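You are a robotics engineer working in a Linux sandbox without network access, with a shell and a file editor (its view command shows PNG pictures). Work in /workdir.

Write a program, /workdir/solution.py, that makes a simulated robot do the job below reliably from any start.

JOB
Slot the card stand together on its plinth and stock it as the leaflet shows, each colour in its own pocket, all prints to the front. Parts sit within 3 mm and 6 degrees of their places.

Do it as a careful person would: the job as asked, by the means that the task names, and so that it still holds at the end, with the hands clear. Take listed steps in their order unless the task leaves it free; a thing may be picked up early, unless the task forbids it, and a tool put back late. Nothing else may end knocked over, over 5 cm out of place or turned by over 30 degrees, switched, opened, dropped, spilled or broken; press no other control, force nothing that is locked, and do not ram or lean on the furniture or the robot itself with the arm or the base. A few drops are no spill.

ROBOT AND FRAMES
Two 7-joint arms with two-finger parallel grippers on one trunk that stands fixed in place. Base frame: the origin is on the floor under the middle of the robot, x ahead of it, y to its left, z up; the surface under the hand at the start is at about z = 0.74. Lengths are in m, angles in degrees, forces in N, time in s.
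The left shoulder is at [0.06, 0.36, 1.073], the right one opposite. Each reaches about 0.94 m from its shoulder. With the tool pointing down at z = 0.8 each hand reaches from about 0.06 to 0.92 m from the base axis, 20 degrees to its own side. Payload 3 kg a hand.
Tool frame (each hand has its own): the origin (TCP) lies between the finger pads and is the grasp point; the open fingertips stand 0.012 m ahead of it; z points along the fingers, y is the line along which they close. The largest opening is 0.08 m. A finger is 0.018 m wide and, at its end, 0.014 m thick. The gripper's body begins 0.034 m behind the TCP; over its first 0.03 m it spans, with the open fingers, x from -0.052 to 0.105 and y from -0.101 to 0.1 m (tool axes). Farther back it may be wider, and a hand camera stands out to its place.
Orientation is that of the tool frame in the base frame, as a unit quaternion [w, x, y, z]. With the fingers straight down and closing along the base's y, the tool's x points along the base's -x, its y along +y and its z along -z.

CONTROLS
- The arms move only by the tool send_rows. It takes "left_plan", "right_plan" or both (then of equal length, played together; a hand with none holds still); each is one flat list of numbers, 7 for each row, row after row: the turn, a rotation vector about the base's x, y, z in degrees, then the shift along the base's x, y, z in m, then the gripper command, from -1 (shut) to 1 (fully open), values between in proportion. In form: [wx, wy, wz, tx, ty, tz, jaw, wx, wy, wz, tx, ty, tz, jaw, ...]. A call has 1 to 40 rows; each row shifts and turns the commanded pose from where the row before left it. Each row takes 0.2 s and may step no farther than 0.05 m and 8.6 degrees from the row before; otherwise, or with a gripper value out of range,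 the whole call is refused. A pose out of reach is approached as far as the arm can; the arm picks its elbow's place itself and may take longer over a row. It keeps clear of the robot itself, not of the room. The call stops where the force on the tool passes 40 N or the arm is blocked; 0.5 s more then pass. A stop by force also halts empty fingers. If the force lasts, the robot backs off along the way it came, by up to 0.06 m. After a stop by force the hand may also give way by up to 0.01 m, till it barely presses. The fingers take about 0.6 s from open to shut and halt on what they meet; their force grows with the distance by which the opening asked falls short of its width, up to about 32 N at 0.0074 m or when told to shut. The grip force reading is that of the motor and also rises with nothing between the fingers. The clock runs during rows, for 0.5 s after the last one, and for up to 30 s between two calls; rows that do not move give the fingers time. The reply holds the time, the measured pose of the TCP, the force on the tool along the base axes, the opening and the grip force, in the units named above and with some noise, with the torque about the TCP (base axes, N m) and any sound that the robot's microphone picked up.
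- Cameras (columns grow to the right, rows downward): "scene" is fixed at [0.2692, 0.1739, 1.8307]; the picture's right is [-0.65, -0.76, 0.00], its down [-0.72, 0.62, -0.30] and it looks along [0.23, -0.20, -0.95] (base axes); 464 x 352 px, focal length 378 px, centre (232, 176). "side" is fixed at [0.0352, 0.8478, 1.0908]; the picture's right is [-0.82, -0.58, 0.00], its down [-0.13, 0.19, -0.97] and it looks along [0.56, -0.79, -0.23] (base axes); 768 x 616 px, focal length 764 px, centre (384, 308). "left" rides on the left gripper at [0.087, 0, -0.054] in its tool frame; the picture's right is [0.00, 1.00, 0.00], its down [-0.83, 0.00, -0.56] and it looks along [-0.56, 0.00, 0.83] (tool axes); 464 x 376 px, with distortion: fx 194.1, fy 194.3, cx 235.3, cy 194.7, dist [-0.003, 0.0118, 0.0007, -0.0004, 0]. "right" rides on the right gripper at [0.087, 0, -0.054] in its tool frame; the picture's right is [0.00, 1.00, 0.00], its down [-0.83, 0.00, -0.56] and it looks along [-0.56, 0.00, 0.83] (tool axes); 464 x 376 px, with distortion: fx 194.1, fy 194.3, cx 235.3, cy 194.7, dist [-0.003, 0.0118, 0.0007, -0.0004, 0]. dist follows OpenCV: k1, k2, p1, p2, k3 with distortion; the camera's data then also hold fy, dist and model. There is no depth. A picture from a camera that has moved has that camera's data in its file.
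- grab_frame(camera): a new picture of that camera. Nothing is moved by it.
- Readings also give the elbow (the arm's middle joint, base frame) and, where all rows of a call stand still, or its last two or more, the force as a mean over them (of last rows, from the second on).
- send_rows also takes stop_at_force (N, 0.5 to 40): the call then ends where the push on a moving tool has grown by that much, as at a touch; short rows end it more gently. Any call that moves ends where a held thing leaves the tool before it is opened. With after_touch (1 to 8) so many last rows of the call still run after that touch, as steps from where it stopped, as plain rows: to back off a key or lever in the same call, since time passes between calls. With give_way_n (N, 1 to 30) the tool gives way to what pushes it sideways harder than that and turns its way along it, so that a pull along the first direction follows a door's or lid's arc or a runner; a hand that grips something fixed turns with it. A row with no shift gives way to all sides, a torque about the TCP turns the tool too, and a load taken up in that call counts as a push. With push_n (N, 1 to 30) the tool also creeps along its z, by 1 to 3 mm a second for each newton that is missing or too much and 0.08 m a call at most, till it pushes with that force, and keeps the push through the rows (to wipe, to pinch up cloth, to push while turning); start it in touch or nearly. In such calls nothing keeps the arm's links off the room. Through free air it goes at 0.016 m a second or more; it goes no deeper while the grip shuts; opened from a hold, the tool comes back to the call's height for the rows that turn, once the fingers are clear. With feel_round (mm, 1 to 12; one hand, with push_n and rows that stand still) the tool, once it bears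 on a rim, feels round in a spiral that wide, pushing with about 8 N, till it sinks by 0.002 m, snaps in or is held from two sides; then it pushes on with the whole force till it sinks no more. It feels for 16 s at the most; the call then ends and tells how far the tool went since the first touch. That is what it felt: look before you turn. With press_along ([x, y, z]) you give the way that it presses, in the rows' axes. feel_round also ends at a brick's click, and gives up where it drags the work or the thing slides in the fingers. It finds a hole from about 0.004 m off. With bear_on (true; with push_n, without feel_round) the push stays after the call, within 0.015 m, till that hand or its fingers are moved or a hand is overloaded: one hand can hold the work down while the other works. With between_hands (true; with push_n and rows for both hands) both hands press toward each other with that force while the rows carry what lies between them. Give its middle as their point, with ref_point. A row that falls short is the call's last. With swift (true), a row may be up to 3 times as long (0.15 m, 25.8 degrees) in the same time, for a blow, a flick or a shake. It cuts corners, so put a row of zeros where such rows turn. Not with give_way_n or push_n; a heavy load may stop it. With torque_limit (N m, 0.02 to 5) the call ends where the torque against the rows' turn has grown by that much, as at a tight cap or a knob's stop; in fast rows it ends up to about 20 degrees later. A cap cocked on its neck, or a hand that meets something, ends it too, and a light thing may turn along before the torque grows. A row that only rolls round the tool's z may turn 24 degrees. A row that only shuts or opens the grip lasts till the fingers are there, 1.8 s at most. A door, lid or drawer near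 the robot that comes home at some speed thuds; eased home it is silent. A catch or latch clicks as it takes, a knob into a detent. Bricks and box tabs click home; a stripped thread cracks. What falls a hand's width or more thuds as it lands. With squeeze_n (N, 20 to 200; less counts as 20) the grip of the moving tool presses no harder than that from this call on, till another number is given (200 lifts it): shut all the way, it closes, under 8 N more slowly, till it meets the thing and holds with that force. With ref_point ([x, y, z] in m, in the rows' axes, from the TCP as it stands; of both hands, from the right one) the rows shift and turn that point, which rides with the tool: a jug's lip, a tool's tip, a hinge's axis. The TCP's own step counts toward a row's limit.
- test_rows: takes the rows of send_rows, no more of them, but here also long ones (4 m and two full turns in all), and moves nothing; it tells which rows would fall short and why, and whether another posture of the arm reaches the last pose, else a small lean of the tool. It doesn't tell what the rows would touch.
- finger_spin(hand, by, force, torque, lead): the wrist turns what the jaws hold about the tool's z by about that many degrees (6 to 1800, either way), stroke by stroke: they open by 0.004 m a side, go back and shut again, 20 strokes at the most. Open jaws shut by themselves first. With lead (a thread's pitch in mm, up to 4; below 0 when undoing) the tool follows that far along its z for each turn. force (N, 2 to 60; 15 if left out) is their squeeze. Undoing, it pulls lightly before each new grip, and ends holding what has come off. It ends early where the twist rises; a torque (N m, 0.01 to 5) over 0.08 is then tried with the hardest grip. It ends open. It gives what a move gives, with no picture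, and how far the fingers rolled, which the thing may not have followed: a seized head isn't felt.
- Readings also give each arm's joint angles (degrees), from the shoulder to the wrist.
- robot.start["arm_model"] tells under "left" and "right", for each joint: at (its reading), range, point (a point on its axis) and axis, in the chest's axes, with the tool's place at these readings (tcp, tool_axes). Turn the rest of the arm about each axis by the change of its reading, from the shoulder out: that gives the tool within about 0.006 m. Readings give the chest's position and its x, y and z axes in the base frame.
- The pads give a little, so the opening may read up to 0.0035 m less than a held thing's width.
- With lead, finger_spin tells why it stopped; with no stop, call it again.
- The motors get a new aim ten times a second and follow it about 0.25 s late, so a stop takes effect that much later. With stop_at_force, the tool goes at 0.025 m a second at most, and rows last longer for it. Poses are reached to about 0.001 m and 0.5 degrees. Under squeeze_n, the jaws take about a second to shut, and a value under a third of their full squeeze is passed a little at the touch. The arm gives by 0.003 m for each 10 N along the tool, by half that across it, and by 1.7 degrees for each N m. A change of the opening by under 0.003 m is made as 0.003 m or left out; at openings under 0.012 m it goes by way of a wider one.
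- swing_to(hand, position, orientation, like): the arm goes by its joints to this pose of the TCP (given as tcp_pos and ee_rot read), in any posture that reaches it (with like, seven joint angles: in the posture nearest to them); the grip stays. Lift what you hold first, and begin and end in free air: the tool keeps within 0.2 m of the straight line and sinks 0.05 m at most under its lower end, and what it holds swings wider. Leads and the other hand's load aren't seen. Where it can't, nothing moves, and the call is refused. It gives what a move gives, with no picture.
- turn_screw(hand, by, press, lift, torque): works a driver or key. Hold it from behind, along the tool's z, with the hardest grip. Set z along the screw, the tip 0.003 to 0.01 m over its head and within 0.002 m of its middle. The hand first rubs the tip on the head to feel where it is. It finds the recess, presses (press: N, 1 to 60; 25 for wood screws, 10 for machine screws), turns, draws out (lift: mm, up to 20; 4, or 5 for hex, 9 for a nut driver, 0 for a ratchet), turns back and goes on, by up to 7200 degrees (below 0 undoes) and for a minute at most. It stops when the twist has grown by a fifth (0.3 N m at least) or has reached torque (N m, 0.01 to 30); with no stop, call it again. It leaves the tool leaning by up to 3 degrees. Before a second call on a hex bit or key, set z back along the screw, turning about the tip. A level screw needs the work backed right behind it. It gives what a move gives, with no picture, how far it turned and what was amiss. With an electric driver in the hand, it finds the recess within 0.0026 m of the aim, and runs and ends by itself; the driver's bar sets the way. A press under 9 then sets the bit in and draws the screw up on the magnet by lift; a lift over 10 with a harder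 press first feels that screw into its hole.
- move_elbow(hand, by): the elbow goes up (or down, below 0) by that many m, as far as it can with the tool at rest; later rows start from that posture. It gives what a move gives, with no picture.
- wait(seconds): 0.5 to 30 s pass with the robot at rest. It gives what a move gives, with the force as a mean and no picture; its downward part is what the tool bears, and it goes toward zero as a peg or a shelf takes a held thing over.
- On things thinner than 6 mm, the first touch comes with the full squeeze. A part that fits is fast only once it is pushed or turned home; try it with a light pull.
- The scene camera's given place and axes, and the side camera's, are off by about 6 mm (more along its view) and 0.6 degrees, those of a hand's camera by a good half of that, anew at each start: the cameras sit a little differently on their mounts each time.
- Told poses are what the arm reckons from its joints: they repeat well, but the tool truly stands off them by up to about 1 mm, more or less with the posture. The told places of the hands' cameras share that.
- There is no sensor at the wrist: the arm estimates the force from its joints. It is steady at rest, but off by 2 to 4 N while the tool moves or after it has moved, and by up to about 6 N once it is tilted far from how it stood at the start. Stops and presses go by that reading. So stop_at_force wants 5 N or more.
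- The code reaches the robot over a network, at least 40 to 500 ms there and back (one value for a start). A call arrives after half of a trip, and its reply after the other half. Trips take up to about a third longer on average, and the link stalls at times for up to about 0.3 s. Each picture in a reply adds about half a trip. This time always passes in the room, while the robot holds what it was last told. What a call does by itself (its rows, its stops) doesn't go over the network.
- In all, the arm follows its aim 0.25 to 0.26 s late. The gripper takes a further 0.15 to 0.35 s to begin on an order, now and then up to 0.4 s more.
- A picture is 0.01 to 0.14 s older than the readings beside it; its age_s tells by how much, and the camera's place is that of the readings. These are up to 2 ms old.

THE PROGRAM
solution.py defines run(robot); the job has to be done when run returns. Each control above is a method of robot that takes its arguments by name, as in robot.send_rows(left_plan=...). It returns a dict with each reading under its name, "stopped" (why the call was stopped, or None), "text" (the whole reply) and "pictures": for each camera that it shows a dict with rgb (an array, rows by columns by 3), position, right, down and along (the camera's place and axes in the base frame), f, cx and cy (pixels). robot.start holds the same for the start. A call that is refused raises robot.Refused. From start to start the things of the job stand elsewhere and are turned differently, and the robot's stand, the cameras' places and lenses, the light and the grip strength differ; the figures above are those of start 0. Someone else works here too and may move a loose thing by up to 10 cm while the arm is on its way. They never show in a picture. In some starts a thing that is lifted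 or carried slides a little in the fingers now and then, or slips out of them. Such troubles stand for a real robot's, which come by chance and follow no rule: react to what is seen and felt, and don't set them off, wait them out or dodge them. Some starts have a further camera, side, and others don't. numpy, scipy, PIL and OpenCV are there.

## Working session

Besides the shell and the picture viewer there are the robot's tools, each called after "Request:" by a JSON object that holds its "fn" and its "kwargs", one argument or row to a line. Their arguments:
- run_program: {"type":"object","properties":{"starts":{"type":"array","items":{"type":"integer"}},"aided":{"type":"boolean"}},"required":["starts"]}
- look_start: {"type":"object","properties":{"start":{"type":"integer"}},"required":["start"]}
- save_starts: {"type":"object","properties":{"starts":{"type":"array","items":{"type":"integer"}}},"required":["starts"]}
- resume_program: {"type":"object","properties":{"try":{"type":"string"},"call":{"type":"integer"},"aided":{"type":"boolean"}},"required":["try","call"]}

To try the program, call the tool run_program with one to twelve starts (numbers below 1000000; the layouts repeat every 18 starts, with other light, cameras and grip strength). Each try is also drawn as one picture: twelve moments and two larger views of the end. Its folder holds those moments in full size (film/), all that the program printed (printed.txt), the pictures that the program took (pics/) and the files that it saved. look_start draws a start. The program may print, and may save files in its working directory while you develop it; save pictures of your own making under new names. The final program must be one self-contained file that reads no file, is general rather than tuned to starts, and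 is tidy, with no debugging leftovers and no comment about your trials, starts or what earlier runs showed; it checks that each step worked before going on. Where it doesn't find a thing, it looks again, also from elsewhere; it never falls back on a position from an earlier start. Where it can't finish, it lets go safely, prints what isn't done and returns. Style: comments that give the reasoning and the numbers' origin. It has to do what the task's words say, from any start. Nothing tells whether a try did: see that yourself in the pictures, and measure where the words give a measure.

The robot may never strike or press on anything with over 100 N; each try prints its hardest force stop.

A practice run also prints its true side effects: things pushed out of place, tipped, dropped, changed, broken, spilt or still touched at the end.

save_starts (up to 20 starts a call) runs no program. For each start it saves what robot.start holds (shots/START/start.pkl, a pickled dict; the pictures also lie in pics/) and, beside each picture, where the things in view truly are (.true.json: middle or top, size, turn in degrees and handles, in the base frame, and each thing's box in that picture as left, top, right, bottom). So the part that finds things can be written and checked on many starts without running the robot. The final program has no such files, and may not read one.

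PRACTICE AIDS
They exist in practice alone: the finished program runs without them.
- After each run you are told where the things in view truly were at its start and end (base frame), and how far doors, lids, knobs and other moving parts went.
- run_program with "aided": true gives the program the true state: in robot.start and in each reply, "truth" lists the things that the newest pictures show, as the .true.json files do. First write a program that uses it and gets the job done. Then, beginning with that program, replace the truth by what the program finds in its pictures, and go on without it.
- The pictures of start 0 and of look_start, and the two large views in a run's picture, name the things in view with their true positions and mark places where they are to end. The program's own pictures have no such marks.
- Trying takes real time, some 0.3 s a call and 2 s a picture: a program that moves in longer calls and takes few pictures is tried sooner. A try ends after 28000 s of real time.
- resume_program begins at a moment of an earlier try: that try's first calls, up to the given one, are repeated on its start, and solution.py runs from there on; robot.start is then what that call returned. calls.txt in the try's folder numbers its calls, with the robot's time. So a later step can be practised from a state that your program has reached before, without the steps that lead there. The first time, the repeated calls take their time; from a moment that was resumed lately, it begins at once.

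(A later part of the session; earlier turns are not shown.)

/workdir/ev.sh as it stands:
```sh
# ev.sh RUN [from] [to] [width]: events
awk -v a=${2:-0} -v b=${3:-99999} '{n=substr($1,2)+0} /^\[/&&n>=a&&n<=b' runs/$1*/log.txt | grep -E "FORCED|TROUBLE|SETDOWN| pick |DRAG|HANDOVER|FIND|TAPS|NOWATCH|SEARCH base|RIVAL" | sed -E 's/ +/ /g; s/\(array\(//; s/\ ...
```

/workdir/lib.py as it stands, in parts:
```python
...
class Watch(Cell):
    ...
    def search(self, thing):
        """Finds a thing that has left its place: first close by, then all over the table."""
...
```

View /workdir/v/a.png

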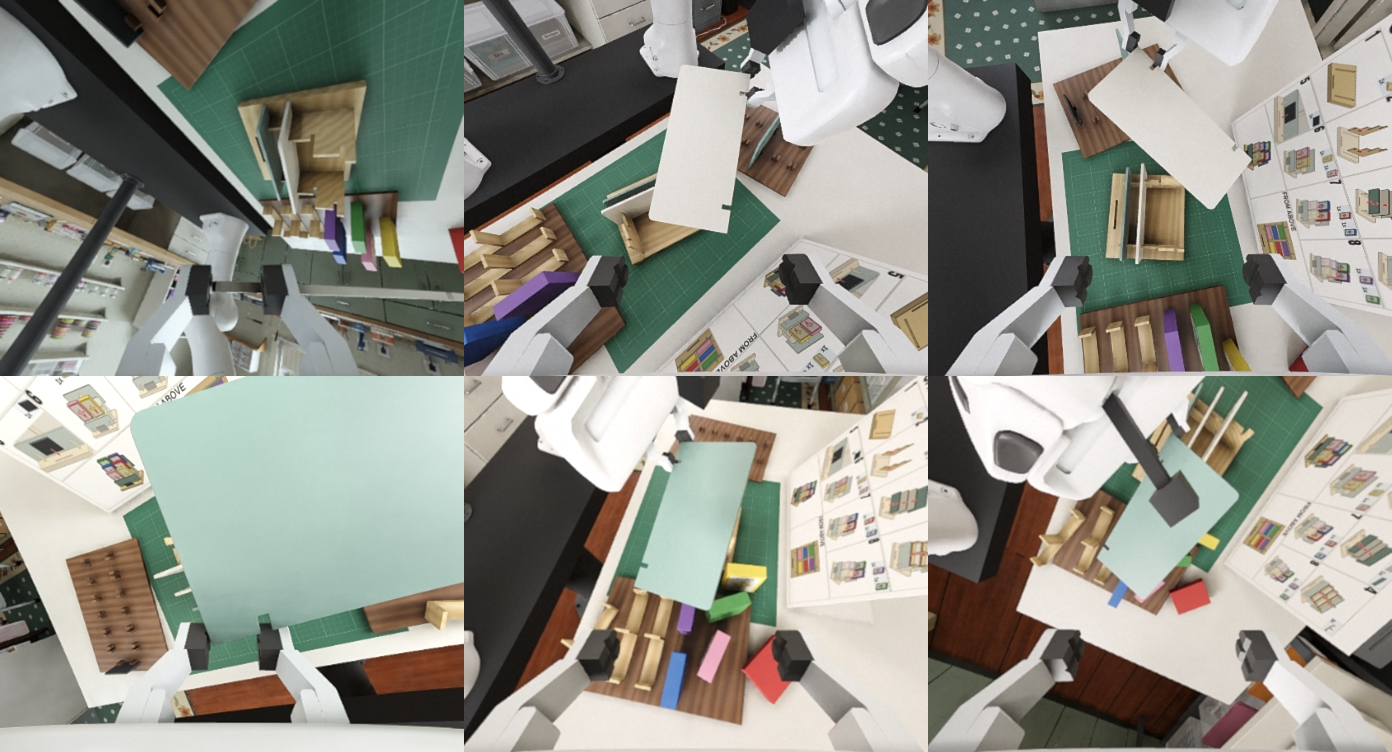

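```bash
cd /workdir && grep -n "^class \|    def \|^def " src/e_find.py src/d_sight.py && sed -n '/^class Outlines/,/^class Scene/p' src/e_find.py && sed -n '/def find_base/,/def find_tray/p;/def find_loose/,/def orient/p' src/e_find.py
```

```text
src/e_find.py:3:def merits(*wanted, worth=1.0, **special):
src/e_find.py:16:def only(kind, worth=1.0):
src/e_find.py:20:class Pattern:
src/e_find.py:24:    def __init__(self, *patches, strokes=None):
src/e_find.py:32:def pattern_of(thing, pitch):
src/e_find.py:54:def flat_patch(boxes, pitch, table, cut=()):
src/e_find.py:61:def leaflet_pattern():
src/e_find.py:70:def rack_pattern(parts):
src/e_find.py:82:class Evidence:
src/e_find.py:85:    def __init__(self, views, known=(), colour=None):
src/e_find.py:110:    def _dark_patches(view):
src/e_find.py:112:        def tidied(mask, operation, size):
src/e_find.py:121:    def _framed(mask):
src/e_find.py:129:    def match(self, pattern, poses, blur):
src/e_find.py:147:    def share(self, pattern, T):
src/e_find.py:154:    def likely_places(self, colours, region, height, count):
src/e_find.py:167:    def climb(self, pattern, poses, wander, blurs, keep, loose=None, ceiling=0):
src/e_find.py:190:class Outlines(Evidence):
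src/e_find.py:195:    def __init__(self, views, known, colour):
src/e_find.py:213:    def match(self, pattern, poses, blur):
src/e_find.py:232:def grid(region, pitch):
src/e_find.py:236:def every_way(places, rests, yaws):
src/e_find.py:245:def resting(shape, *turns):
src/e_find.py:254:class Scene:
src/e_find.py:259:    def __init__(self):
src/e_find.py:273:    def known(self, *but):
src/e_find.py:276:    def family(self, thing):
src/e_find.py:280:    def find_plinth(self, views):
src/e_find.py:296:    def find_base(self, base, views):
src/e_find.py:315:    def find_leaflet(self, views):
src/e_find.py:333:    def _map_colours(evidence, leaflet):
src/e_find.py:341:    def read_map(self, views):
src/e_find.py:348:    def find_rack(self, views):
src/e_find.py:364:    def find_tray(self, views):
src/e_find.py:373:    def find_table(self, views):
src/e_find.py:386:    def on_table(self, points):
src/e_find.py:390:    def on_tray(self, points):
src/e_find.py:394:    def find_loose(self, thing, views, region=REGION, heights=(0.02, 0.06)):
src/e_find.py:411:    def find_outline(self, thing, views, region, heights):
src/e_find.py:421:    def _place(self, thing, evidence, places, blurs, keep):
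src/e_find.py:441:    def colour_fits(self, thing, views):
src/e_find.py:448:    def read_print(self, pack, views):
src/e_find.py:457:    def orient(self, part, views):
src/e_find.py:474:    def _contrast(self, part, faces, views):
src/e_find.py:486:    def _colours(self, thing, marks, view):
src/e_find.py:498:    def _darkness(self, sign, views):
src/e_find.py:507:    def _label(self, pack, views, y):
src/e_find.py:517:    def _writing(self, pack, views, end):
src/d_sight.py:3:class Link:
src/d_sight.py:6:    def __init__(self, local=None, parent=None):
src/d_sight.py:10:    def chain(self):
src/d_sight.py:14:    def T(self):
src/d_sight.py:17:    def attach(self, parent):
src/d_sight.py:21:class Thing(Link):
src/d_sight.py:22:    def __init__(self, name, shape, colour):
src/d_sight.py:30:def solids_of(things):
src/d_sight.py:50:def white_of(rgb):
src/d_sight.py:61:class Mount(Link):
src/d_sight.py:64:    def __init__(self):
src/d_sight.py:72:def beside(samples, at, normals, reach):
src/d_sight.py:79:class View:
src/d_sight.py:82:    def __init__(self, picture, mount, robot):
src/d_sight.py:113:    def shows(self, *names):
src/d_sight.py:117:    def eye(self):
src/d_sight.py:120:    def pixels(self, points):
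src/d_sight.py:124:    def project(self, points):
src/d_sight.py:127:    def cover(self, solids):
src/d_sight.py:135:    def edge_samples(self, thing, solids):
src/d_sight.py:153:    def distinct_samples(self, shown, scene, reach):
src/d_sight.py:169:    def find_edges(self, at, normals, reach):
src/d_sight.py:188:def spread(mm, degrees):
src/d_sight.py:193:def fit(views, shown, free, scene, reaches=(4, 3, 2, 1.5, 1.5)):
src/d_sight.py:230:def share_of(sights):
class Outlines(Evidence):
    """Evidence for a part on ground of its own colour: edges that nothing known accounts for count too."""

    WAYS = 8  # directions that are told apart

    def __init__(self, views, known, colour):
        super().__init__(views, known, colour)
        self.distances, self.fields = [], {}
        for view in views:
            grey = cv2.GaussianBlur(np.log(view.rgb.mean(2) + 10), (0, 0), 0.8)
            dx, dy = [np.int16(125 * cv2.Sobel(grey, cv2.CV_32F, *order)) for order in ((1, 0), (0, 1))]
            # Wood grain stays under 3 % of brightness a pixel, the shade along a part's edge does not.
            edges = (cv2.Canny(dx, dy, 18, 30, L2gradient=True) > 0) & ~view.cover(view.robot)
            own = [view.edge_samples(thing, solids_of(known)) for thing in known]
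            at, normals = np.concatenate([s.at for s in own]), np.concatenate([s.normals for s in own])
            layers = []
            for way in np.arange(self.WAYS) * np.pi / self.WAYS:
                layer = np.uint8(edges & (abs(np.sin(np.arctan2(dy, dx) - way)) < 0.35))
                for u, v in at[abs(normals @ [np.cos(way), np.sin(way)]) > 0.8]:
                    cv2.circle(layer, (round(u), round(v)), 3, 0, -1)
                layers.append(cv2.distanceTransform(1 - layer, cv2.DIST_L2, 3))
            self.distances.append(layers)

    def match(self, pattern, poses, blur):
        """An edge that is borne out counts as a band 12 mm wide, less what is usual round there."""
        if blur not in self.fields:
            near = np.exp(-(np.array(self.distances) / (1.3 * blur)) ** 2)
            self.fields = {blur: near - [[cv2.GaussianBlur(layer, (0, 0), 15) for layer in layers] for layers in near]}
        gain = super().match(pattern, poses, blur)
        for view, field in zip(self.views, self.fields[blur]):
            C = (view.base.T @ poses).astype(np.float32)
            points, runs, *faces = C[:, :3, :3] @ pattern.strokes.transpose(1, 2, 0)[:, None]
            points += C[:, :3, 3:]
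            slope = points[:, :2] / np.maximum(points[:, 2:], 0.01)
            u, v = [(slope[:, a] * view.focal[a] + view.centre[a] + 0.5).astype(np.int32) for a in (0, 1)]
            du, dv = (runs[:, :2] - slope * runs[:, 2:]).transpose(1, 0, 2)
            way = np.round(np.arctan2(du, -dv) / np.pi * self.WAYS).astype(int) % self.WAYS
            seen = (u >= 0) & (u < view.size[0]) & (v >= 0) & (v < view.size[1]) & ((faces * points).sum(2) < 0).any(0)
            gain += (field[way, v * seen, u * seen] * seen * np.hypot(du, dv)).sum(1) * 12 * MM
        return gain


def grid(region, pitch):
    return np.stack(np.meshgrid(*[np.arange(a, b, pitch) for a, b in region]), -1)


def every_way(places, rests, yaws):
    """Poses for all places, ways to rest (poses over a place on the ground) and yaws."""
    turned = np.array([turn("z", yaw) @ rest for rest in rests for yaw in yaws])
    poses = np.tile(turned, (len(places), 1, 1, 1))
    poses[..., :2, 3] += places[:, None, :2]
    poses[..., 2, 3] += TABLE
    return poses.reshape(-1, 4, 4)


def resting(shape, *turns):
    """The shape, turned in these ways, on the ground with its middle over the origin."""
    out = []
    for T in turns:
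        corners = put(T, shape.corners)
        out.append(pose(-np.r_[put(T, shape.middle)[:2], corners[:, 2].min()]) @ T)
    return out


class Scene:
    def find_base(self, base, views):
        """Looks for the plinth or the rack, with what is on it, within 0.12 m of where it was."""
        before, family, patches = base.T, self.family(base), []
        for part in family:
            T, (points, normals) = inv(before) @ part.T, part.shape.skin(18)
            # The parts hide one another, so the colour of any of them will do.
            patches.append((put(T, points), normals @ T[:3, :3].T, merits(part.colour, white=0, pale=0)))
        starts = every_way(grid(before[:2, 3:] + [-0.12, 0.13], 0.02).reshape(-1, 2), resting(base.shape, np.eye(4)),
                           heading(before) + np.arange(-36, 37, 12))
        rough = Evidence(views, self.known(*family)).climb(
            Pattern(*patches), starts, spread((8, 8, 0), (0, 0, 5)), (5, 2.5, 1.2), 8)[0]
        trials = [(0.55, before)]
        # A fit may take one rim of a 5 mm edge for the other, so it is begun from either side too.
        for base.local in (before, rough, rough @ shift(y=4), rough @ shift(y=-4)):
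            sight = fit(views, family, {base: spread((8, 8, 0), (0, 0, 4))}, self.known(), (6, 4, 3, 2, 1.5))
            trials.append((share_of(sight.values()), base.local))
        base.local = max(trials, key=lambda trial: trial[0])[1]
        return base.local is not before

    def find_leaflet(self, views):
        evidence, pattern = Evidence(views, self.known(self.leaflet)), leaflet_pattern()
        # It stands on a ledge 4 mm high; the starts have the map's middle over their place.
        lean = turn("x", -30)
        rest = pose(-put(lean, np.array([102, 0, 45]) * MM) * [1, 1, 0] + [0, 0, 4 * MM]) @ lean
        places = evidence.likely_places(PACK_COLOURS + ("wood",), ((0.55, 1.05), (-0.6, 0.5)), TABLE + 0.043, 400)
        starts = every_way(places, [rest], (-110, -90, -70))
        for _ in range(4):
            best = evidence.climb(pattern, starts, spread((6, 6, 0), (0, 0, 2.5)), (3, 2, 1, 0.7), 12)[0]
            colours = self._map_colours(evidence, best).sum(0)
            # A pack that stands there looks much like the map, but has one colour only.
            if evidence.share(pattern, best)[0] > 0.5 and (colours > 0.03 * colours.sum()).sum() >= 4:
                self.leaflet.local = best
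                return True
            starts = starts[np.linalg.norm(starts[:, :2, 3] - best[:2, 3], axis=1) > 0.05]
        return False

    @staticmethod
    def _map_colours(evidence, leaflet):
        """How much of each pack colour (columns) shows in each of the map's cells (rows)."""
        areas = np.zeros((6, 6))
        for (i, (x, z)), (j, colour) in itertools.product(enumerate(MAP_CELLS), enumerate(PACK_COLOURS)):
            cell = Pattern(flat_patch([[x - 11, x + 11, z - 3, z + 3]], 3, only(colour)))
            areas[i, j] = evidence.match(cell, leaflet[None], 0.7)[0]
        return areas

    def read_map(self, views):
        """The packs in the order of the map's cells, or None if the views leave a doubt."""
        areas = self._map_colours(Evidence(views, self.known(self.leaflet)), self.leaflet.T)
        order = areas.argmax(1)
        clear = len(set(order)) == 6 and (areas.max(1) > 0.6 * areas.sum(1)).all()
        return [self.packs[j] for j in order] if clear else None

    def find_rack(self, views):
        evidence, rack = Evidence(views, self.known(self.rack, *self.racked)), self.rack
        for part, y in zip(self.racked, RACK_Y):  # the cheeks' tall ends are to the right
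            part.parent, part.local = rack, shift(0, y, 8) @ turn("z", -90 * (part.shape is CHEEK))
        pattern = rack_pattern(self.racked)
        # Floor and carpet share its colours, so every place is tried.
        starts = every_way(grid(self.REGION, 0.025).reshape(-1, 2), resting(RACK, np.eye(4)), range(-150, -29, 15))
        rack.local = evidence.climb(pattern, starts, spread((10, 10, 0), (0, 0, 5)), (5, 3, 1.5, 0.7), 16)[0]
        shown = [rack, *self.racked]
        sight = fit(views, shown, {rack: spread((5, 5, 1), (0, 0, 2))}, self.known(), (4, 3, 2, 1.5))
        found = np.median([share for share, _ in sight.values()]) > 0.5
        if not found:
            for thing in shown:
                thing.local, thing.parent = None, None
        return found

    def find_tray(self, views):
    def find_loose(self, thing, views, region=REGION, heights=(0.02, 0.06)):
        """Looks for a part that stands, leans or lies in the region, with its middle near one of
        these heights over the table; says whether it is there."""
        others, before = self.known(thing, self.tray, self.rack), (thing.local, thing.parent)
        colours = [thing.colour, "print"][thing.colour == "white":]
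        for _ in range(3):
            evidence = Evidence(views, others, thing.colour)
            places = [evidence.likely_places(colours, region, TABLE + height, 35 + 215 * (thing.shape is SIGN))
                      for height in heights]  # much is as dark as the sign
            edges = self._place(thing, evidence, places, (4, 3), 24)
            # In its true pose a part bears out well over half of its area and of its edges.
            if evidence.share(pattern_of(thing, 7), thing.T)[0] > 0.4 and edges > 0.5:
                return True
            others.append(copy.copy(thing))  # something else of that colour: look past it
        thing.local, thing.parent = before
        return False

    def find_outline(self, thing, views, region, heights):
        """The same for a part that colour does not set off from what it has fallen on."""
        places = [Evidence(views, (), thing.colour).likely_places([thing.colour], region, TABLE + height, 250)
                  for height in heights]
        evidence = Outlines(views, self.known(thing, self.tray, self.rack), thing.colour)
        found = self._place(thing, evidence, places, (6, 4, 2.5), 150) > 0.7 and self.colour_fits(thing, views)
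        if not found:
            thing.local = None
        return found

    def _place(self, thing, evidence, places, blurs, keep):
        """Gives a part the pose that matches best, from starts with its middle near the places, which
        come in sets of one height each. Returns the share of its edges that is then borne out."""
        shape, middle, starts = thing.shape, pose(thing.shape.middle), []
        leans = (0, 90, -90, 30, -30, 60, -60) if thing in self.racked else (0, 90, -90)
        rests = resting(shape, *[turn("y" if shape is CHEEK else "x", lean) for lean in leans],
                        *[turn("y", 90)] * (shape is PACK))
        ceiling = places[-1][0, 2] - TABLE - 0.044
        for level in places:
            starts.append(every_way(level, rests, range(0, 360, 20)))
            starts[-1][:, 2, 3] += np.clip(level[0, 2] - (starts[-1] @ middle)[:, 2, 3], 4 * MM, ceiling - 8 * MM)
        rough = evidence.climb(pattern_of(thing, 16), np.concatenate(starts), spread((7, 7, 3), (5, 5, 9)), blurs, keep,
                               shape, ceiling)[:6]
        both_ways = np.concatenate([rough, rough @ middle @ turn("z", 180) @ inv(middle)])
        thing.parent, thing.local = None, evidence.climb(pattern_of(thing, 7), both_ways, spread(2.5, 3), (2, 1.3, 0.7),
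                                                         6, shape, ceiling)[0]
        edges, count = fit(evidence.views, [thing], {thing: spread(4, 5)}, self.known(), (3, 2, 1.5, 1.5))[thing]
        beyond = self.table is not None and self.on_table(put(thing.T, [shape.middle]))[0] < -0.12
        return edges * (count > 25 and not beyond)

    def colour_fits(self, thing, views):
        """Edges alone can be found in wood grain too; this asks whether the colour is there."""
        if thing.shape is SIGN:
            return self._darkness(thing, views) > (0.6 if thing.parent else 0.3)  # lying, it mirrors the lamps
        evidence = Evidence(views, self.known(thing, self.tray, self.rack), thing.colour)
        return evidence.share(pattern_of(thing, 7), thing.T)[0] > -0.3

    def read_print(self, pack, views):
        """Turns a pack's frame so that its print is on the right face and the right way up,
        as far as the views show that."""
        if self._label(pack, views, 12.2) > self._label(pack, views, -12.2):
            pack.local, pack.read = pack.local @ turn("z", 180), False
        top, bottom = [self._writing(pack, views, end) for end in (1, -1)]
        if not pack.read and abs(top - bottom) > 0.028 and max(top, bottom) >= 0.05:
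            pack.local, pack.read = pack.local @ turn("y", 180 * (bottom > top)), True

    def orient(self, part, views):
```

```bash
cd /workdir && cat src/b_parts.py | sed -n 1,127p; sed -n '/^def fit/,$p' src/d_sight.py
```

```text
# ---------------------------------------------------------------- the parts
# Sizes are in mm, measured in close-ups of the hand cameras. In a part's own frame x points
# to the right, y to the rear and z up, as it is to stand in the finished stand.

class Shape:
    """A solid of boxes less cut-outs. `edges` holds, for each sharp edge, its two ends and
    the outward normals of the two faces that meet there."""

    def __init__(self, solid, cut=()):
        solid, cut = boxes_mm(solid), boxes_mm(cut)
        lines = [np.unique(np.round(np.r_[solid[:, a].ravel(), cut[:, a].ravel()], 8))
                 for a in range(3)]
        middles = np.stack(np.meshgrid(*[(g[1:] + g[:-1]) / 2 for g in lines], indexing="ij"), -1)

        def inside(boxes):
            m = middles[..., None, :]
            return ((m > boxes[:, :, 0]) & (m < boxes[:, :, 1])).all(-1).any(-1)

        full = inside(solid) & ~inside(cut)
        self.hull = solid
        self.boxes = self._merge(full, lines)
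        self.edges = self._sharp_edges(full, lines)
        self.low, self.high = solid[:, :, 0].min(0), solid[:, :, 1].max(0)
        self.middle = (self.low + self.high) / 2
        self.corners = self.edges[:, :2].reshape(-1, 3)

    def skin(self, pitch):
        """Points about `pitch` mm apart all over the surface, and their normals times their areas."""
        points, normals = [], []
        for box in self.boxes:
            size = box[:, 1] - box[:, 0]
            counts = np.ceil(size / (pitch * MM)).astype(int)
            for a, side in np.ndindex(3, 2):
                ticks = [box[i, 0] + (np.arange(n) + 0.5) * size[i] / n for i, n in enumerate(counts)]
                ticks[a] = box[a, side]
                face = np.stack(np.meshgrid(*ticks), -1).reshape(-1, 3)
                points.append(face)
                normals.append(np.tile(np.eye(3)[a] * (2 * side - 1) * size.prod() / size[a] / len(face),
                                       (len(face), 1)))
        points, normals = np.concatenate(points), np.concatenate(normals)
        bare = Solids([(self.boxes, np.eye(4))]).to_points(points + np.sign(normals) * 0.2 * MM).min(1) > 0
        return points[bare], normals[bare]

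    @staticmethod
    def _merge(full, lines):
        boxes, left = [], full.copy()
        for first in np.argwhere(full):
            if left[tuple(first)]:
                end = first + 1
                for a in range(3):
                    while end[a] < full.shape[a]:
                        end[a] += 1
                        if not full[tuple(map(slice, first, end))].all():
                            end[a] -= 1
                            break
                left[tuple(map(slice, first, end))] = False
                boxes.append([[lines[a][first[a]], lines[a][end[a]]] for a in range(3)])
        return np.array(boxes)

    @staticmethod
    def _sharp_edges(full, lines):
        # A grid line is an outer edge where just one of the four cells round it is solid.
        padded, edges = np.pad(full, 1), []
        for a in range(3):
            b, c = (a + 1) % 3, (a + 2) % 3
            cells = padded.transpose(a, b, c)
            for j, k in np.ndindex(len(lines[b]), len(lines[c])):
                last = None
                for i in range(len(lines[a]) - 1):
                    four = cells[i + 1, j:j + 2, k:k + 2]
                    normals = tuple(1 - 2 * np.argwhere(four)[0]) if four.sum() == 1 else None
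                    if normals and normals == last:
                        edges[-1][1, a] = lines[a][i + 1]
                    elif normals:
                        edge = np.zeros((4, 3))
                        edge[:2, a] = lines[a][i:i + 2]
                        edge[:2, b], edge[:2, c] = lines[b][j], lines[c][k]
                        edge[2, b], edge[3, c] = normals
                        edges.append(edge)
                    last = normals
        return np.array(edges)


CHEEK_X, CHEEK_Y = 70, 11  # middle of a long slot in the plinth
SIGN_Y = -74               # middle of the short slot
SLOT, SLOT_DEPTH = 2.9, 11  # half the width of every slot and notch; the parts are 5 mm thick
NOTCH_Y = (-54, -18, 18, 54)              # a cheek's notches, front to rear
NOTCH_FLOOR = (23.3, 23.3, 53.3, 83.3)
STEP_TOP = (37.3, 37.3, 67.3, 97.3, 109.3)  # front post, three steps, rear post
BOARD_HEIGHT = (58, 88, 88, 99.1)
BOARD_NOTCH = 10


def board_shape(height):
    shape = Shape([[-98, 98, -2.5, 2.5, 0, height]],
                  [[x - SLOT, x + SLOT, -2.5, 2.5, 0, BOARD_NOTCH] for x in (-CHEEK_X, CHEEK_X)])
    # The top corners are rounded over 6 mm, so no edge runs into them.
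    ends = shape.edges[:, :2]
    corner = (abs(ends[..., 0]) > 97 * MM) & (ends[..., 2] > (height - 1) * MM)
    along = np.sign(ends[:, ::-1] - ends)
    ends += along * corner[..., None] * 6 * MM
    shape.edges = shape.edges[~(corner.all(1) & (along[:, 0, 1] != 0))]
    return shape


PLINTH = Shape([[-100, 100, -89, 89, -16, 0]],
               [[x - SLOT, x + SLOT, CHEEK_Y - 68.4, CHEEK_Y + 68.4, -SLOT_DEPTH, 0]
                for x in (-CHEEK_X, CHEEK_X)]
               + [[-35.4, 35.4, SIGN_Y - SLOT, SIGN_Y + SLOT, -SLOT_DEPTH, 0]])
CHEEK = Shape([[-2.5, 2.5, a, b, 0, top]
               for a, b, top in zip((-68,) + NOTCH_Y, NOTCH_Y + (68,), STEP_TOP)],
              [[-2.5, 2.5, y - SLOT, y + SLOT, floor, 110] for y, floor in zip(NOTCH_Y, NOTCH_FLOOR)])
BOARDS = [board_shape(height) for height in BOARD_HEIGHT]
SIGN = Shape([[-35, 35, -2.5, 2.5, 0, 44]])
SHELF = Shape([[-90.5, 90.5, -14.7, 14.7, 0, 5], [-2.5, 2.5, -14.7, 14.7, 0, 60],
               [-90.5, -85.5, -14.7, 14.7, 0, 30], [85.5, 90.5, -14.7, 14.7, 0, 30]])
PACK = Shape([[-38, 38, -12, 12, -50, 50]])  # the print is on the face y = -12
RACK = Shape([[-118, 118, -158, 158, 0, 8]])
RACK_Y = range(-135, 136, 45)  # where it holds the flat parts upright, each between two pairs of posts
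RACK_POSTS = boxes_mm([[x - 7, x + 7, y + a, y + a + 5.5, 8, 22] for y in RACK_Y for a in (-8.5, 3)
                       for x in np.array([1, -1]) * (22 if y == RACK_Y[0] else 39.5)])
TRAY = Shape([[-120, 120, -162.5, 162.5, 0, 8]])
# The leaflet's face is y = 0 and leans back by 30 degrees; the box takes in its prop as well.
LEAFLET = Shape([[-211, 211, 0, 90, 0, 300]])
MAP_CELLS = [(x, z) for z in (35, 49, 63) for x in (85, 118)]  # front left ... rear right


def fit(views, shown, free, scene, reaches=(4, 3, 2, 1.5, 1.5)):
    """Moves the links in `free` (each with its spread) until the edges of the things `shown` lie
    on edges in the views; `scene` lists all that can hide them. Returns for each shown thing the
    share of its edge samples that found an edge, and their number."""
    column = {link: 6 * i for i, link in enumerate(free)}
    guess = [inv(link.local) for link in free]
    stiffness = np.concatenate(list(free.values())) ** -2
    for reach in reaches:
        marks = [(view, thing, points, normals, *view.find_edges(view.project(put(thing.T, points)), normals, reach))
                 for view in views for thing, points, normals in view.distinct_samples(shown, scene, reach)]
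        for _ in range(3):
            H = np.diag(stiffness)
            pull = stiffness * np.concatenate([to_twist(G @ link.local) for G, link in zip(guess, free)])
            tally = {thing: np.zeros(2) for thing in shown}
            for view, thing, points, normals, found, weights in marks:
                chain, stages = view.base.chain + thing.chain, []
                for link in chain[::-1]:
                    stages.insert(0, points)
                    points = put(link.local, points)
                miss = ((view.pixels(points) - found) * normals).sum(1)
                scaled = normals * view.focal / points[:, 2:]
                lever = np.c_[scaled, -(scaled * points[:, :2]).sum(1) / points[:, 2]]
                J = np.zeros((len(points), len(pull)))
                for link, stage in zip(chain, stages):
                    lever = lever @ link.local[:3, :3]
                    if link in column:
                        J[:, column[link]:column[link] + 6] = np.c_[lever, np.cross(stage, lever)]
                # Neighbouring samples share their errors, so each counts as good to 0.7 pixels.
                trust = weights / (1 + (miss / (0.3 * reach)) ** 2) / 0.7 ** 2
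                H += J.T @ (J * trust[:, None])
                pull += J.T @ (trust * miss)
                tally[thing] += ((weights > 0.1) & (abs(miss) < 1)).sum(), len(miss)
            for link, move in zip(free, np.linalg.solve(H, -pull).reshape(-1, 6)):
                link.local = link.local @ from_twist(move)
    return {thing: (good / max(count, 1), count) for thing, (good, count) in tally.items()}


def share_of(sights):
    """The share of all their edge samples that fits of several things bore out."""
    return sum(share * count for share, count in sights) / max(sum(count for _, count in sights), 1)
```

```bash
cd /workdir && bash ev.sh 054_start101 55 470 110 | tail -22; echo; bash ev.sh 054_start98 55 1030 100 | grep -v "FIND outline" | tail -60
```

```text
[302] FIND board 2 False 
[302] FIND outline board 2 False 
[308] FIND board 2 False 
[308] FIND outline board 2 False 
[336] FIND board 2 False 
[364] FIND board 2 False 
[364] !! search : the board 2 is not to be found
[371] FIND board 2 False 
[371] FIND outline board 2 False 
[377] FIND board 2 False 
[377] FIND outline board 2 False 
[405] FIND board 2 True [502, -485, 737] [0. , -1. , 0.03]
[405] !! next_move : there is no way to grasp the board 2
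[417] FIND board 2 False 
[417] FIND outline board 2 False 
[423] FIND board 2 False 
[423] FIND outline board 2 False 
[450] FIND board 2 True [378, -485, 738 ] [0.01, -1. , -0.03]
[461] FIND board 2 False 
[461] FIND outline board 2 False 
[468] FIND board 2 False 
[468] FIND outline board 2 False 

[435] FIND cheek 1 True [527, 528, 837] [0.85, 0.01, 0.53]
[435] !! inspect : the cheek 1 does not show clearly
[445] FIND cheek 1 True [420 , 393, 806 ] [0.16, -0.26, 0.95]
[455] FIND cheek 1 True [412, 354, 797] [0.05, -0.07, 1. ]
[468] FIND cheek 1 True [404 , 349, 808] [0.2 , -0.07, 0.98]
[468] !! inspect : the cheek 1 does not show clearly
[470] pick board 2 left cost 3.7 w 5 open 23 at [60. 0. 77.] lean [-0. 0. -1.]
[478] SETDOWN board 2 [0.62 -0.01 0.74] [0. 0. 1.]
[480] FORCED drop board 2 0.66 [0.55 0.14 0.9 ]
[482] !! set_down : the held thing left the tool
[492] FIND board 2 True [589, 94.09, 757] [-0.13, -0.99, -0.04]
[499] DRAG board 2 left [-20. -34.64 0. ]
[525] FIND board 2 True [607, 49.06, 752] [-0.13, -0.99, -0.04]
[543] FIND board 2 True [604 , 50.23, 752 ] [-0.12, -0.99, -0.08]
[550] pick board 2 left cost 9.7 w 27 open 61 at [86.11 -14.23 7.84] lean [-0.16 0.45 -0.88]
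[558] SETDOWN board 2 [0.78 0.52 0.74] [0. -1. 0.]
[559] !! set_down : stopped (left hand): the held thing left the tool
[568] FIND board 2 True [422, 179, 875] [0.09, -0.36, 0.93]
[580] FIND cheek 1 False 
[586] FIND cheek 1 False 
[614] FIND cheek 1 False 
[641] FIND cheek 1 False 
[641] !! search : the cheek 1 is not to be found
[649] FIND cheek 1 False 
[655] FIND cheek 1 True [583 , 176, 894] [0.33, 0.43, 0.84]
[665] FIND cheek 1 False 
[669] pick cheek 1 left cost 6.5 w 47 open 65 at [14.5 44.45 80. ] lean [-0.06 -0.61 -0.79]
[677] SETDOWN cheek 1 [0.57 0.48 0.75] [0.16 0. 0.99]
[695] pick cheek 1 left cost 1.1 w 5 open 23 at [0. 36. 90.3] lean [0. 0.17 -0.99]
[726] pick cheek 2 left cost 0.7 w 5 open 23 at [0. 36. 85.3] lean [-0. 0. -1.]
[758] pick board 1 right cost 3.6 w 5 open 23 at [0. 0. 59.] lean [0. 0. -1.]
[766] FORCED drop board 1 0.44 [0.39 0.23 0.92]
[768] !! insert : the held thing left the tool
[782] FIND board 1 True [358, 235, 754] [-0.09, 0.99, -0.09]
[789] DRAG board 1 right [-58.66 -103 -26.05]
[814] FIND board 1 True [306, 149, 744] [-0.01, -1. , 0.09]
[818] pick board 1 right cost 6.0 w 58 open 76 at [86. 11.5 29. ] lean [0. 0. -1.]
[830] HANDOVER board 1 [0.54 0.07 1.02] [0. 0.77 0.64]
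[861] TAPS board 1 9.3
[875] pick board 2 left cost 10.8 w 27 open 61 at [86.11 14.23 7.84] lean [-0.38 -0.22 -0.9 ]
[883] !! pick : stopped in row 4 (left hand): the held thing left the tool
[893] FIND board 2 False 
[897] pick board 2 left cost 10.8 w 27 open 61 at [86.11 14.23 7.84] lean [-0.44 -0.04 -0.9 ]
[905] SETDOWN board 2 [0.78 0.44 0.74] [0. 1. 0.]
[906] !! set_down : stopped (left hand): the held thing left the tool
[916] FIND board 2 False 
[922] FIND board 2 False 
[926] pick board 2 left cost 11.0 w 27 open 61 at [86.11 14.23 7.84] lean [-0.38 -0.21 -0.9 ]
[934] SETDOWN board 2 [0.72 0.46 0.74] [0. 1. 0.]
[955] FIND board 2 False 
[961] FIND board 2 False 
[967] pick board 2 left cost 10.9 w 27 open 61 at [86.11 14.23 7.84] lean [-0.4 0.18 -0.9 ]
[975] SETDOWN board 2 [0.78 0.44 0.74] [0. 1. 0.]
[976] !! set_down : stopped in row 3 (left hand): the held thing left the tool
[985] FIND board 2 False 
[989] pick board 2 left cost 10.4 w 27 open 61 at [-89.2 11.5 2.5] lean [-0. -0. -1.]
[997] HANDOVER board 2 [0.55 0.05 1.02] [0. 0.85 0.53]
[999] !! hand_over : stopped (left hand): the held thing left the tool
[1010] FIND board 2 True [593, -40.65, 753] [0.07, -0.99, 0.09]
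[1029] FIND red pack True [546 , -119, 790] [-0. , 0.01, 1. ]
```

```bash
cd /workdir && cat > t109.py <<'E'
import re,glob,collections
C=collections.Counter()
for f in sorted(glob.glob('runs/0[3-9]*/log.txt')):
    L=open(f).read().splitlines()
    for i,l in enumerate(L):
        m=re.search(r'pick (board \d) (\w+) cost \S+ w (27|58) open \d+ at \[(.*?)\]',l)
        if not m: continue
        at=[float(x) for x in m.group(4).split()]
        out='?'; gaps=[]; nxt=''
        for k in L[i+1:]:
            g=re.search(r'gap ([\d.]+)',k)
            if g and ' '+m.group(2)[0]+' ' in k[:22]: gaps.append(float(g.group(1)))
            if 'HANDOVER' in k or 'SETDOWN' in k: nxt=k.split()[1]
            if 'TROUBLE' in k: out=k.split('TROUBLE in ')[1][:70]; break
            if 'ADVANCE' in k: out='ok'; break
        print(f[5:-8].ljust(13),l.split()[0].ljust(7),m.group(1),m.group(3),'z',at[2],nxt,out,[g for g in gaps if g<50 or m.group(3)=='58' and g<60][:1],[g for g in gaps if g<50][-2:-1])
E
python t109.py
```

```text
032_start43   [243]   board 3 27 z 2.5 HANDOVER ok [26.3] [32.0]
053_start90   [205]   board 1 58 z 29.0 HANDOVER ok [56.8] []
053_start91   [253]   board 2 27 z 2.5  pick : the board 2 has been moved [] []
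053_start91   [272]   board 2 27 z 2.5  pick : the fingers missed the board 2 [0.0] []
053_start91   [306]   board 2 27 z 2.5  pick : the board 2 has been moved [] []
053_start91   [330]   board 2 27 z 2.5  pick : the board 2 has been moved [] []
053_start91   [354]   board 2 27 z 2.5  pick : the board 2 has been moved [] []
053_start91   [378]   board 2 27 z 2.5  pick : the board 2 has been moved [] []
053_start91   [402]   board 2 27 z 2.5  pick : the board 2 has been moved [] []
053_start94   [338]   board 2 27 z 2.5 HANDOVER ok [26.2] [31.7]
054_start100  [495]   board 1 58 z 29.0 HANDOVER ok [56.6] []
054_start100  [644]   board 4 27 z 5.25 HANDOVER hand_over : the board 4 is not as it should be [26.1] [25.7]
054_start96   [271]   board 1 58 z 29.0  pick : the fingers missed the board 1 [0.0] []
054_start96   [304]   board 1 58 z 29.0 SETDOWN ok [56.9] []
054_start96   [334]   board 1 58 z 29.0 HANDOVER ok [56.9] []
054_start97   [459]   board 3 27 z 2.5 HANDOVER hand_over : the board 3 is not as it should be [26.7] [26.1]
054_start98   [550]   board 2 27 z 7.84 SETDOWN set_down : stopped (left hand): the held thing left the tool [25.6] [24.8]
054_start98   [818]   board 1 58 z 29.0 HANDOVER ok [0.0] [0.0]
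054_start98   [875]   board 2 27 z 7.84  pick : stopped in row 4 (left hand): the held thing left the tool [24.1] [24.1]
054_start98   [897]   board 2 27 z 7.84 SETDOWN set_down : stopped (left hand): the held thing left the tool [25.6] [24.5]
054_start98   [926]   board 2 27 z 7.84 SETDOWN ok [24.8] [24.1]
054_start98   [967]   board 2 27 z 7.84 SETDOWN set_down : stopped in row 3 (left hand): the held thing left the tool [24.5] [24.5]
054_start98   [989]   board 2 27 z 2.5 HANDOVER hand_over : stopped (left hand): the held thing left the tool [25.9] [25.9]
054_start98   [1069]  board 2 27 z 7.84  pick : the fingers missed the board 2 [0.0] []
054_start98   [1143]  board 2 27 z 7.84 SETDOWN set_down : stopped (left hand): the held thing left the tool [0.0] [24.5]
054_start98   [1189]  board 2 27 z 2.5 HANDOVER hand_over : stopped (left hand): the held thing left the tool [26.3] [25.9]
```

```bash
cd /workdir && cat slips.py; python slips.py 03 2>&1 | cut -c1-170 | tail -90
```

```text
import glob,re,sys
for d in sorted(sum((glob.glob(f'runs/{p}_start*') for p in sys.argv[1:]),[])):
    Ls=open(d+'/log.txt').read().split('\n'); part=None
    for i,l in enumerate(Ls):
        m=re.search(r'  pick (.*?) (left|right)',l)
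        if m: part=m.group(1); i0=i
        if 'TROUBLE' in l and ('left the tool' in l or 'slipped' in l):
            calls=[x for x in Ls[i0:i] if ' send_ ' in x or ' swing ' in x]
            g=max(k for k,x in enumerate(calls) if 'squeeze' in x)
            t0=float(re.search(r' t ([\d.]+)',calls[g]).group(1)); t1=float(re.search(r' t ([\d.]+)',calls[-1]).group(1))
            pos=re.search(r't [\d.]+ (\[.*?\])',calls[-1]).group(1)
            f=next((x for x in Ls[i:i+60] if 'FIND' in x or 'ADVANCE' in x and x!=Ls[i+2] and 0),'')
            f=re.sub(r'array|\(|\)|\s+',' ',f)
            print(d[5:],part,'call+%d'%(len(calls)-1-g),'%.0fs'%(t1-t0),calls[-1].split()[1],pos,'|',re.sub(r'\s+',' ',f)[:110])
```

```bash
cd /workdir && ls runs | cut -c1-3 | uniq -c | tr '\n' ' '; python slips.py 029 030 031 032 033 034 035 036 038 2>&1 | cut -c1-150 | grep -v pack | tail -60
```

```text
      1 002       1 015       3 016      10 018       1 019       1 020       1 021      10 022      12 023       1 024       1 025       1 026      12 027       6 028       1 029       1 030       1 031       1 032       1 033       1 034       1 035      12 036       1 037      12 038       1 039       1 040       1 041       1 042       1 043       1 044       1 045       1 046       1 047       1 048       1 049       1 050       1 051       1 052       8 053       6 054 036_start65 board 4 call+1 2s send_ [544.7 350.3 873.5] | [251] FIND board 4 True [544.67, 351.23, 798.71] , [ 0., -0., 1.] 
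036_start65 shelf 2 call+3 5s swing [ 393.6 -169.1  980.5] | [355] FIND shelf 2 True [ 389.36, -173.31, 778.5 ] , [-0., 0., 1.] 
036_start66 shelf 1 call+1 2s send_ [ 514.3 -309.6  844.6] | [413] FIND shelf 1 True [ 508.7 , -311.85, 778.18] , [0., 0., 1.] 
036_start68 board 2 call+1 2s send_ [548.3 424.4 864.7] | [166] FIND board 2 True [547.37, 424.35, 791.98] , [0., 0., 1.] 
036_start71 cheek 1 call+3 8s swing [508.5 -99.  955. ] | 
036_start71 shelf 2 call+5 9s swing [ 375.  -297.3  970.8] | [284] FIND shelf 2 True [ 364.55, -300.41, 777.07] , [-0., 0., 1.] 
038_start76 cheek 2 call+6 10s swing [ 454.6 -285.4  891.7] | 
038_start76 board 2 call+1 2s send_ [398.2 248.5 865.5] | [286] FIND board 2 True [395.39, 250.98, 791.66] , [-0.01, -0.05, 1. ] 
038_start80 cheek 1 call+7 16s send_ [500.6 -38.4 868.7] | 
038_start83 shelf 2 call+1 2s send_ [ 404.6 -210.2  836. ] | [297] FIND shelf 2 True [ 403.96, -210.33, 778.19] , [-0. , 0.01, 1. ] 
038_start85 cheek 2 call+3 5s swing [651.5 319.  963.7] | [117] FIND cheek 2 True [603.31, 346.95, 786.11] , [-0.75, -0. , 0.67] 
038_start87 cheek 1 call+3 5s swing [600.3 119.8 961.6] | [78] FIND cheek 1 True [568.46, 160.43, 792.94] , [-0.57, -0. , 0.82] 
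```

```bash
cd /workdir && python slips.py 016 018 022 023 027 028 2>&1 | cut -c1-150 | grep -v pack | tail -60; python slips.py 016 018 022 023 027 028 036 038 2>&1 | awk '{print $2,$3}' | sed -E 's/ [0-9]//; s/^[a-z]+ pack/pack/' | sort | uniq -c
```

```text
016_start7 cheek 2 call+2 4s send_ [584.9 321.8 965.1] | [153] FIND cheek 2 True [577.99, 351.75, 802.26] , [-0., -0., 1.] 
018_start19 board 2 call+3 5s swing [472.3 242.  955.9] | [158] FIND board 2 False 
018_start25 shelf 1 call+1 1s send_ [ 353.9 -310.3  835.8] | [376] FIND shelf 1 True [ 354.45, -310.23, 777.32] , [0., 0., 1.] 
018_start30 board 1 call+1 2s send_ [478.6 302.5 846.9] | [150] FIND board 1 False 
018_start30 shelf 2 call+1 2s send_ [ 453.5 -310.3  836.1] | 
018_start30 shelf 2 call+2 2s send_ [ 453.8 -310.   837.1] | 
022_start35 shelf 2 call+2 2s swing [533.1 -31.8 961.2] | [279] FIND shelf 2 True [ 354.75, -310.39, 777.49] , [0., 0., 1.] 
022_start39 cheek 2 call+3 4s swing [578.3 206.3 962.3] | [133] FIND cheek 2 True [529.95, 230.3 , 781.88] , [-0.84, -0.03, 0.55] 
022_start41 cheek 2 call+2 3s send_ [575.  279.4 943. ] | [102] FIND cheek 2 True [581.76, 311.02, 802.33] , [0.01, 0. , 1. ] 
022_start41 cheek 2 call+5 9s send_ [506.3  55.8 863.1] | [130] FIND cheek 2 True [457.79, 57.04, 804.85] , [-0.01, -0.1 , 1. ] 
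022_start41 price sign call+2 3s send_ [365.5 165.2 838.4] | [466] FIND price sign False 
023_start43 board 3 call+4 8s send_ [445.4 325.1 955.8] | [211] FIND board 3 True [482.28, 313.23, 791.45] , [-0. , -0.27, 0.96] 
023_start48 cheek 1 call+2 4s send_ [650.7 235.7 957.6] | [97] FIND cheek 1 False 
027_start55 cheek 1 call+4 9s send_ [ 574.3 -136.7  952. ] | [81] FIND cheek 1 True [ 536.96, -136.25, 801.87] , [-0. , -0.01, 1. ] 
027_start55 board 3 call+2 4s send_ [518.8 235.8 955.8] | [243] FIND board 3 True [515.97, 233.35, 802.86] , [ 0.05, -0.06, 1. ] 
028_start55 shelf 2 call+1 2s send_ [ 404.6 -360.1  836.4] | [277] FIND shelf 2 True [ 403.66, -360.54, 778.95] , [0. , 0.03, 1. ] 
      7 board
     11 cheek
     25 pack
      1 price sign
      9 shelf
```

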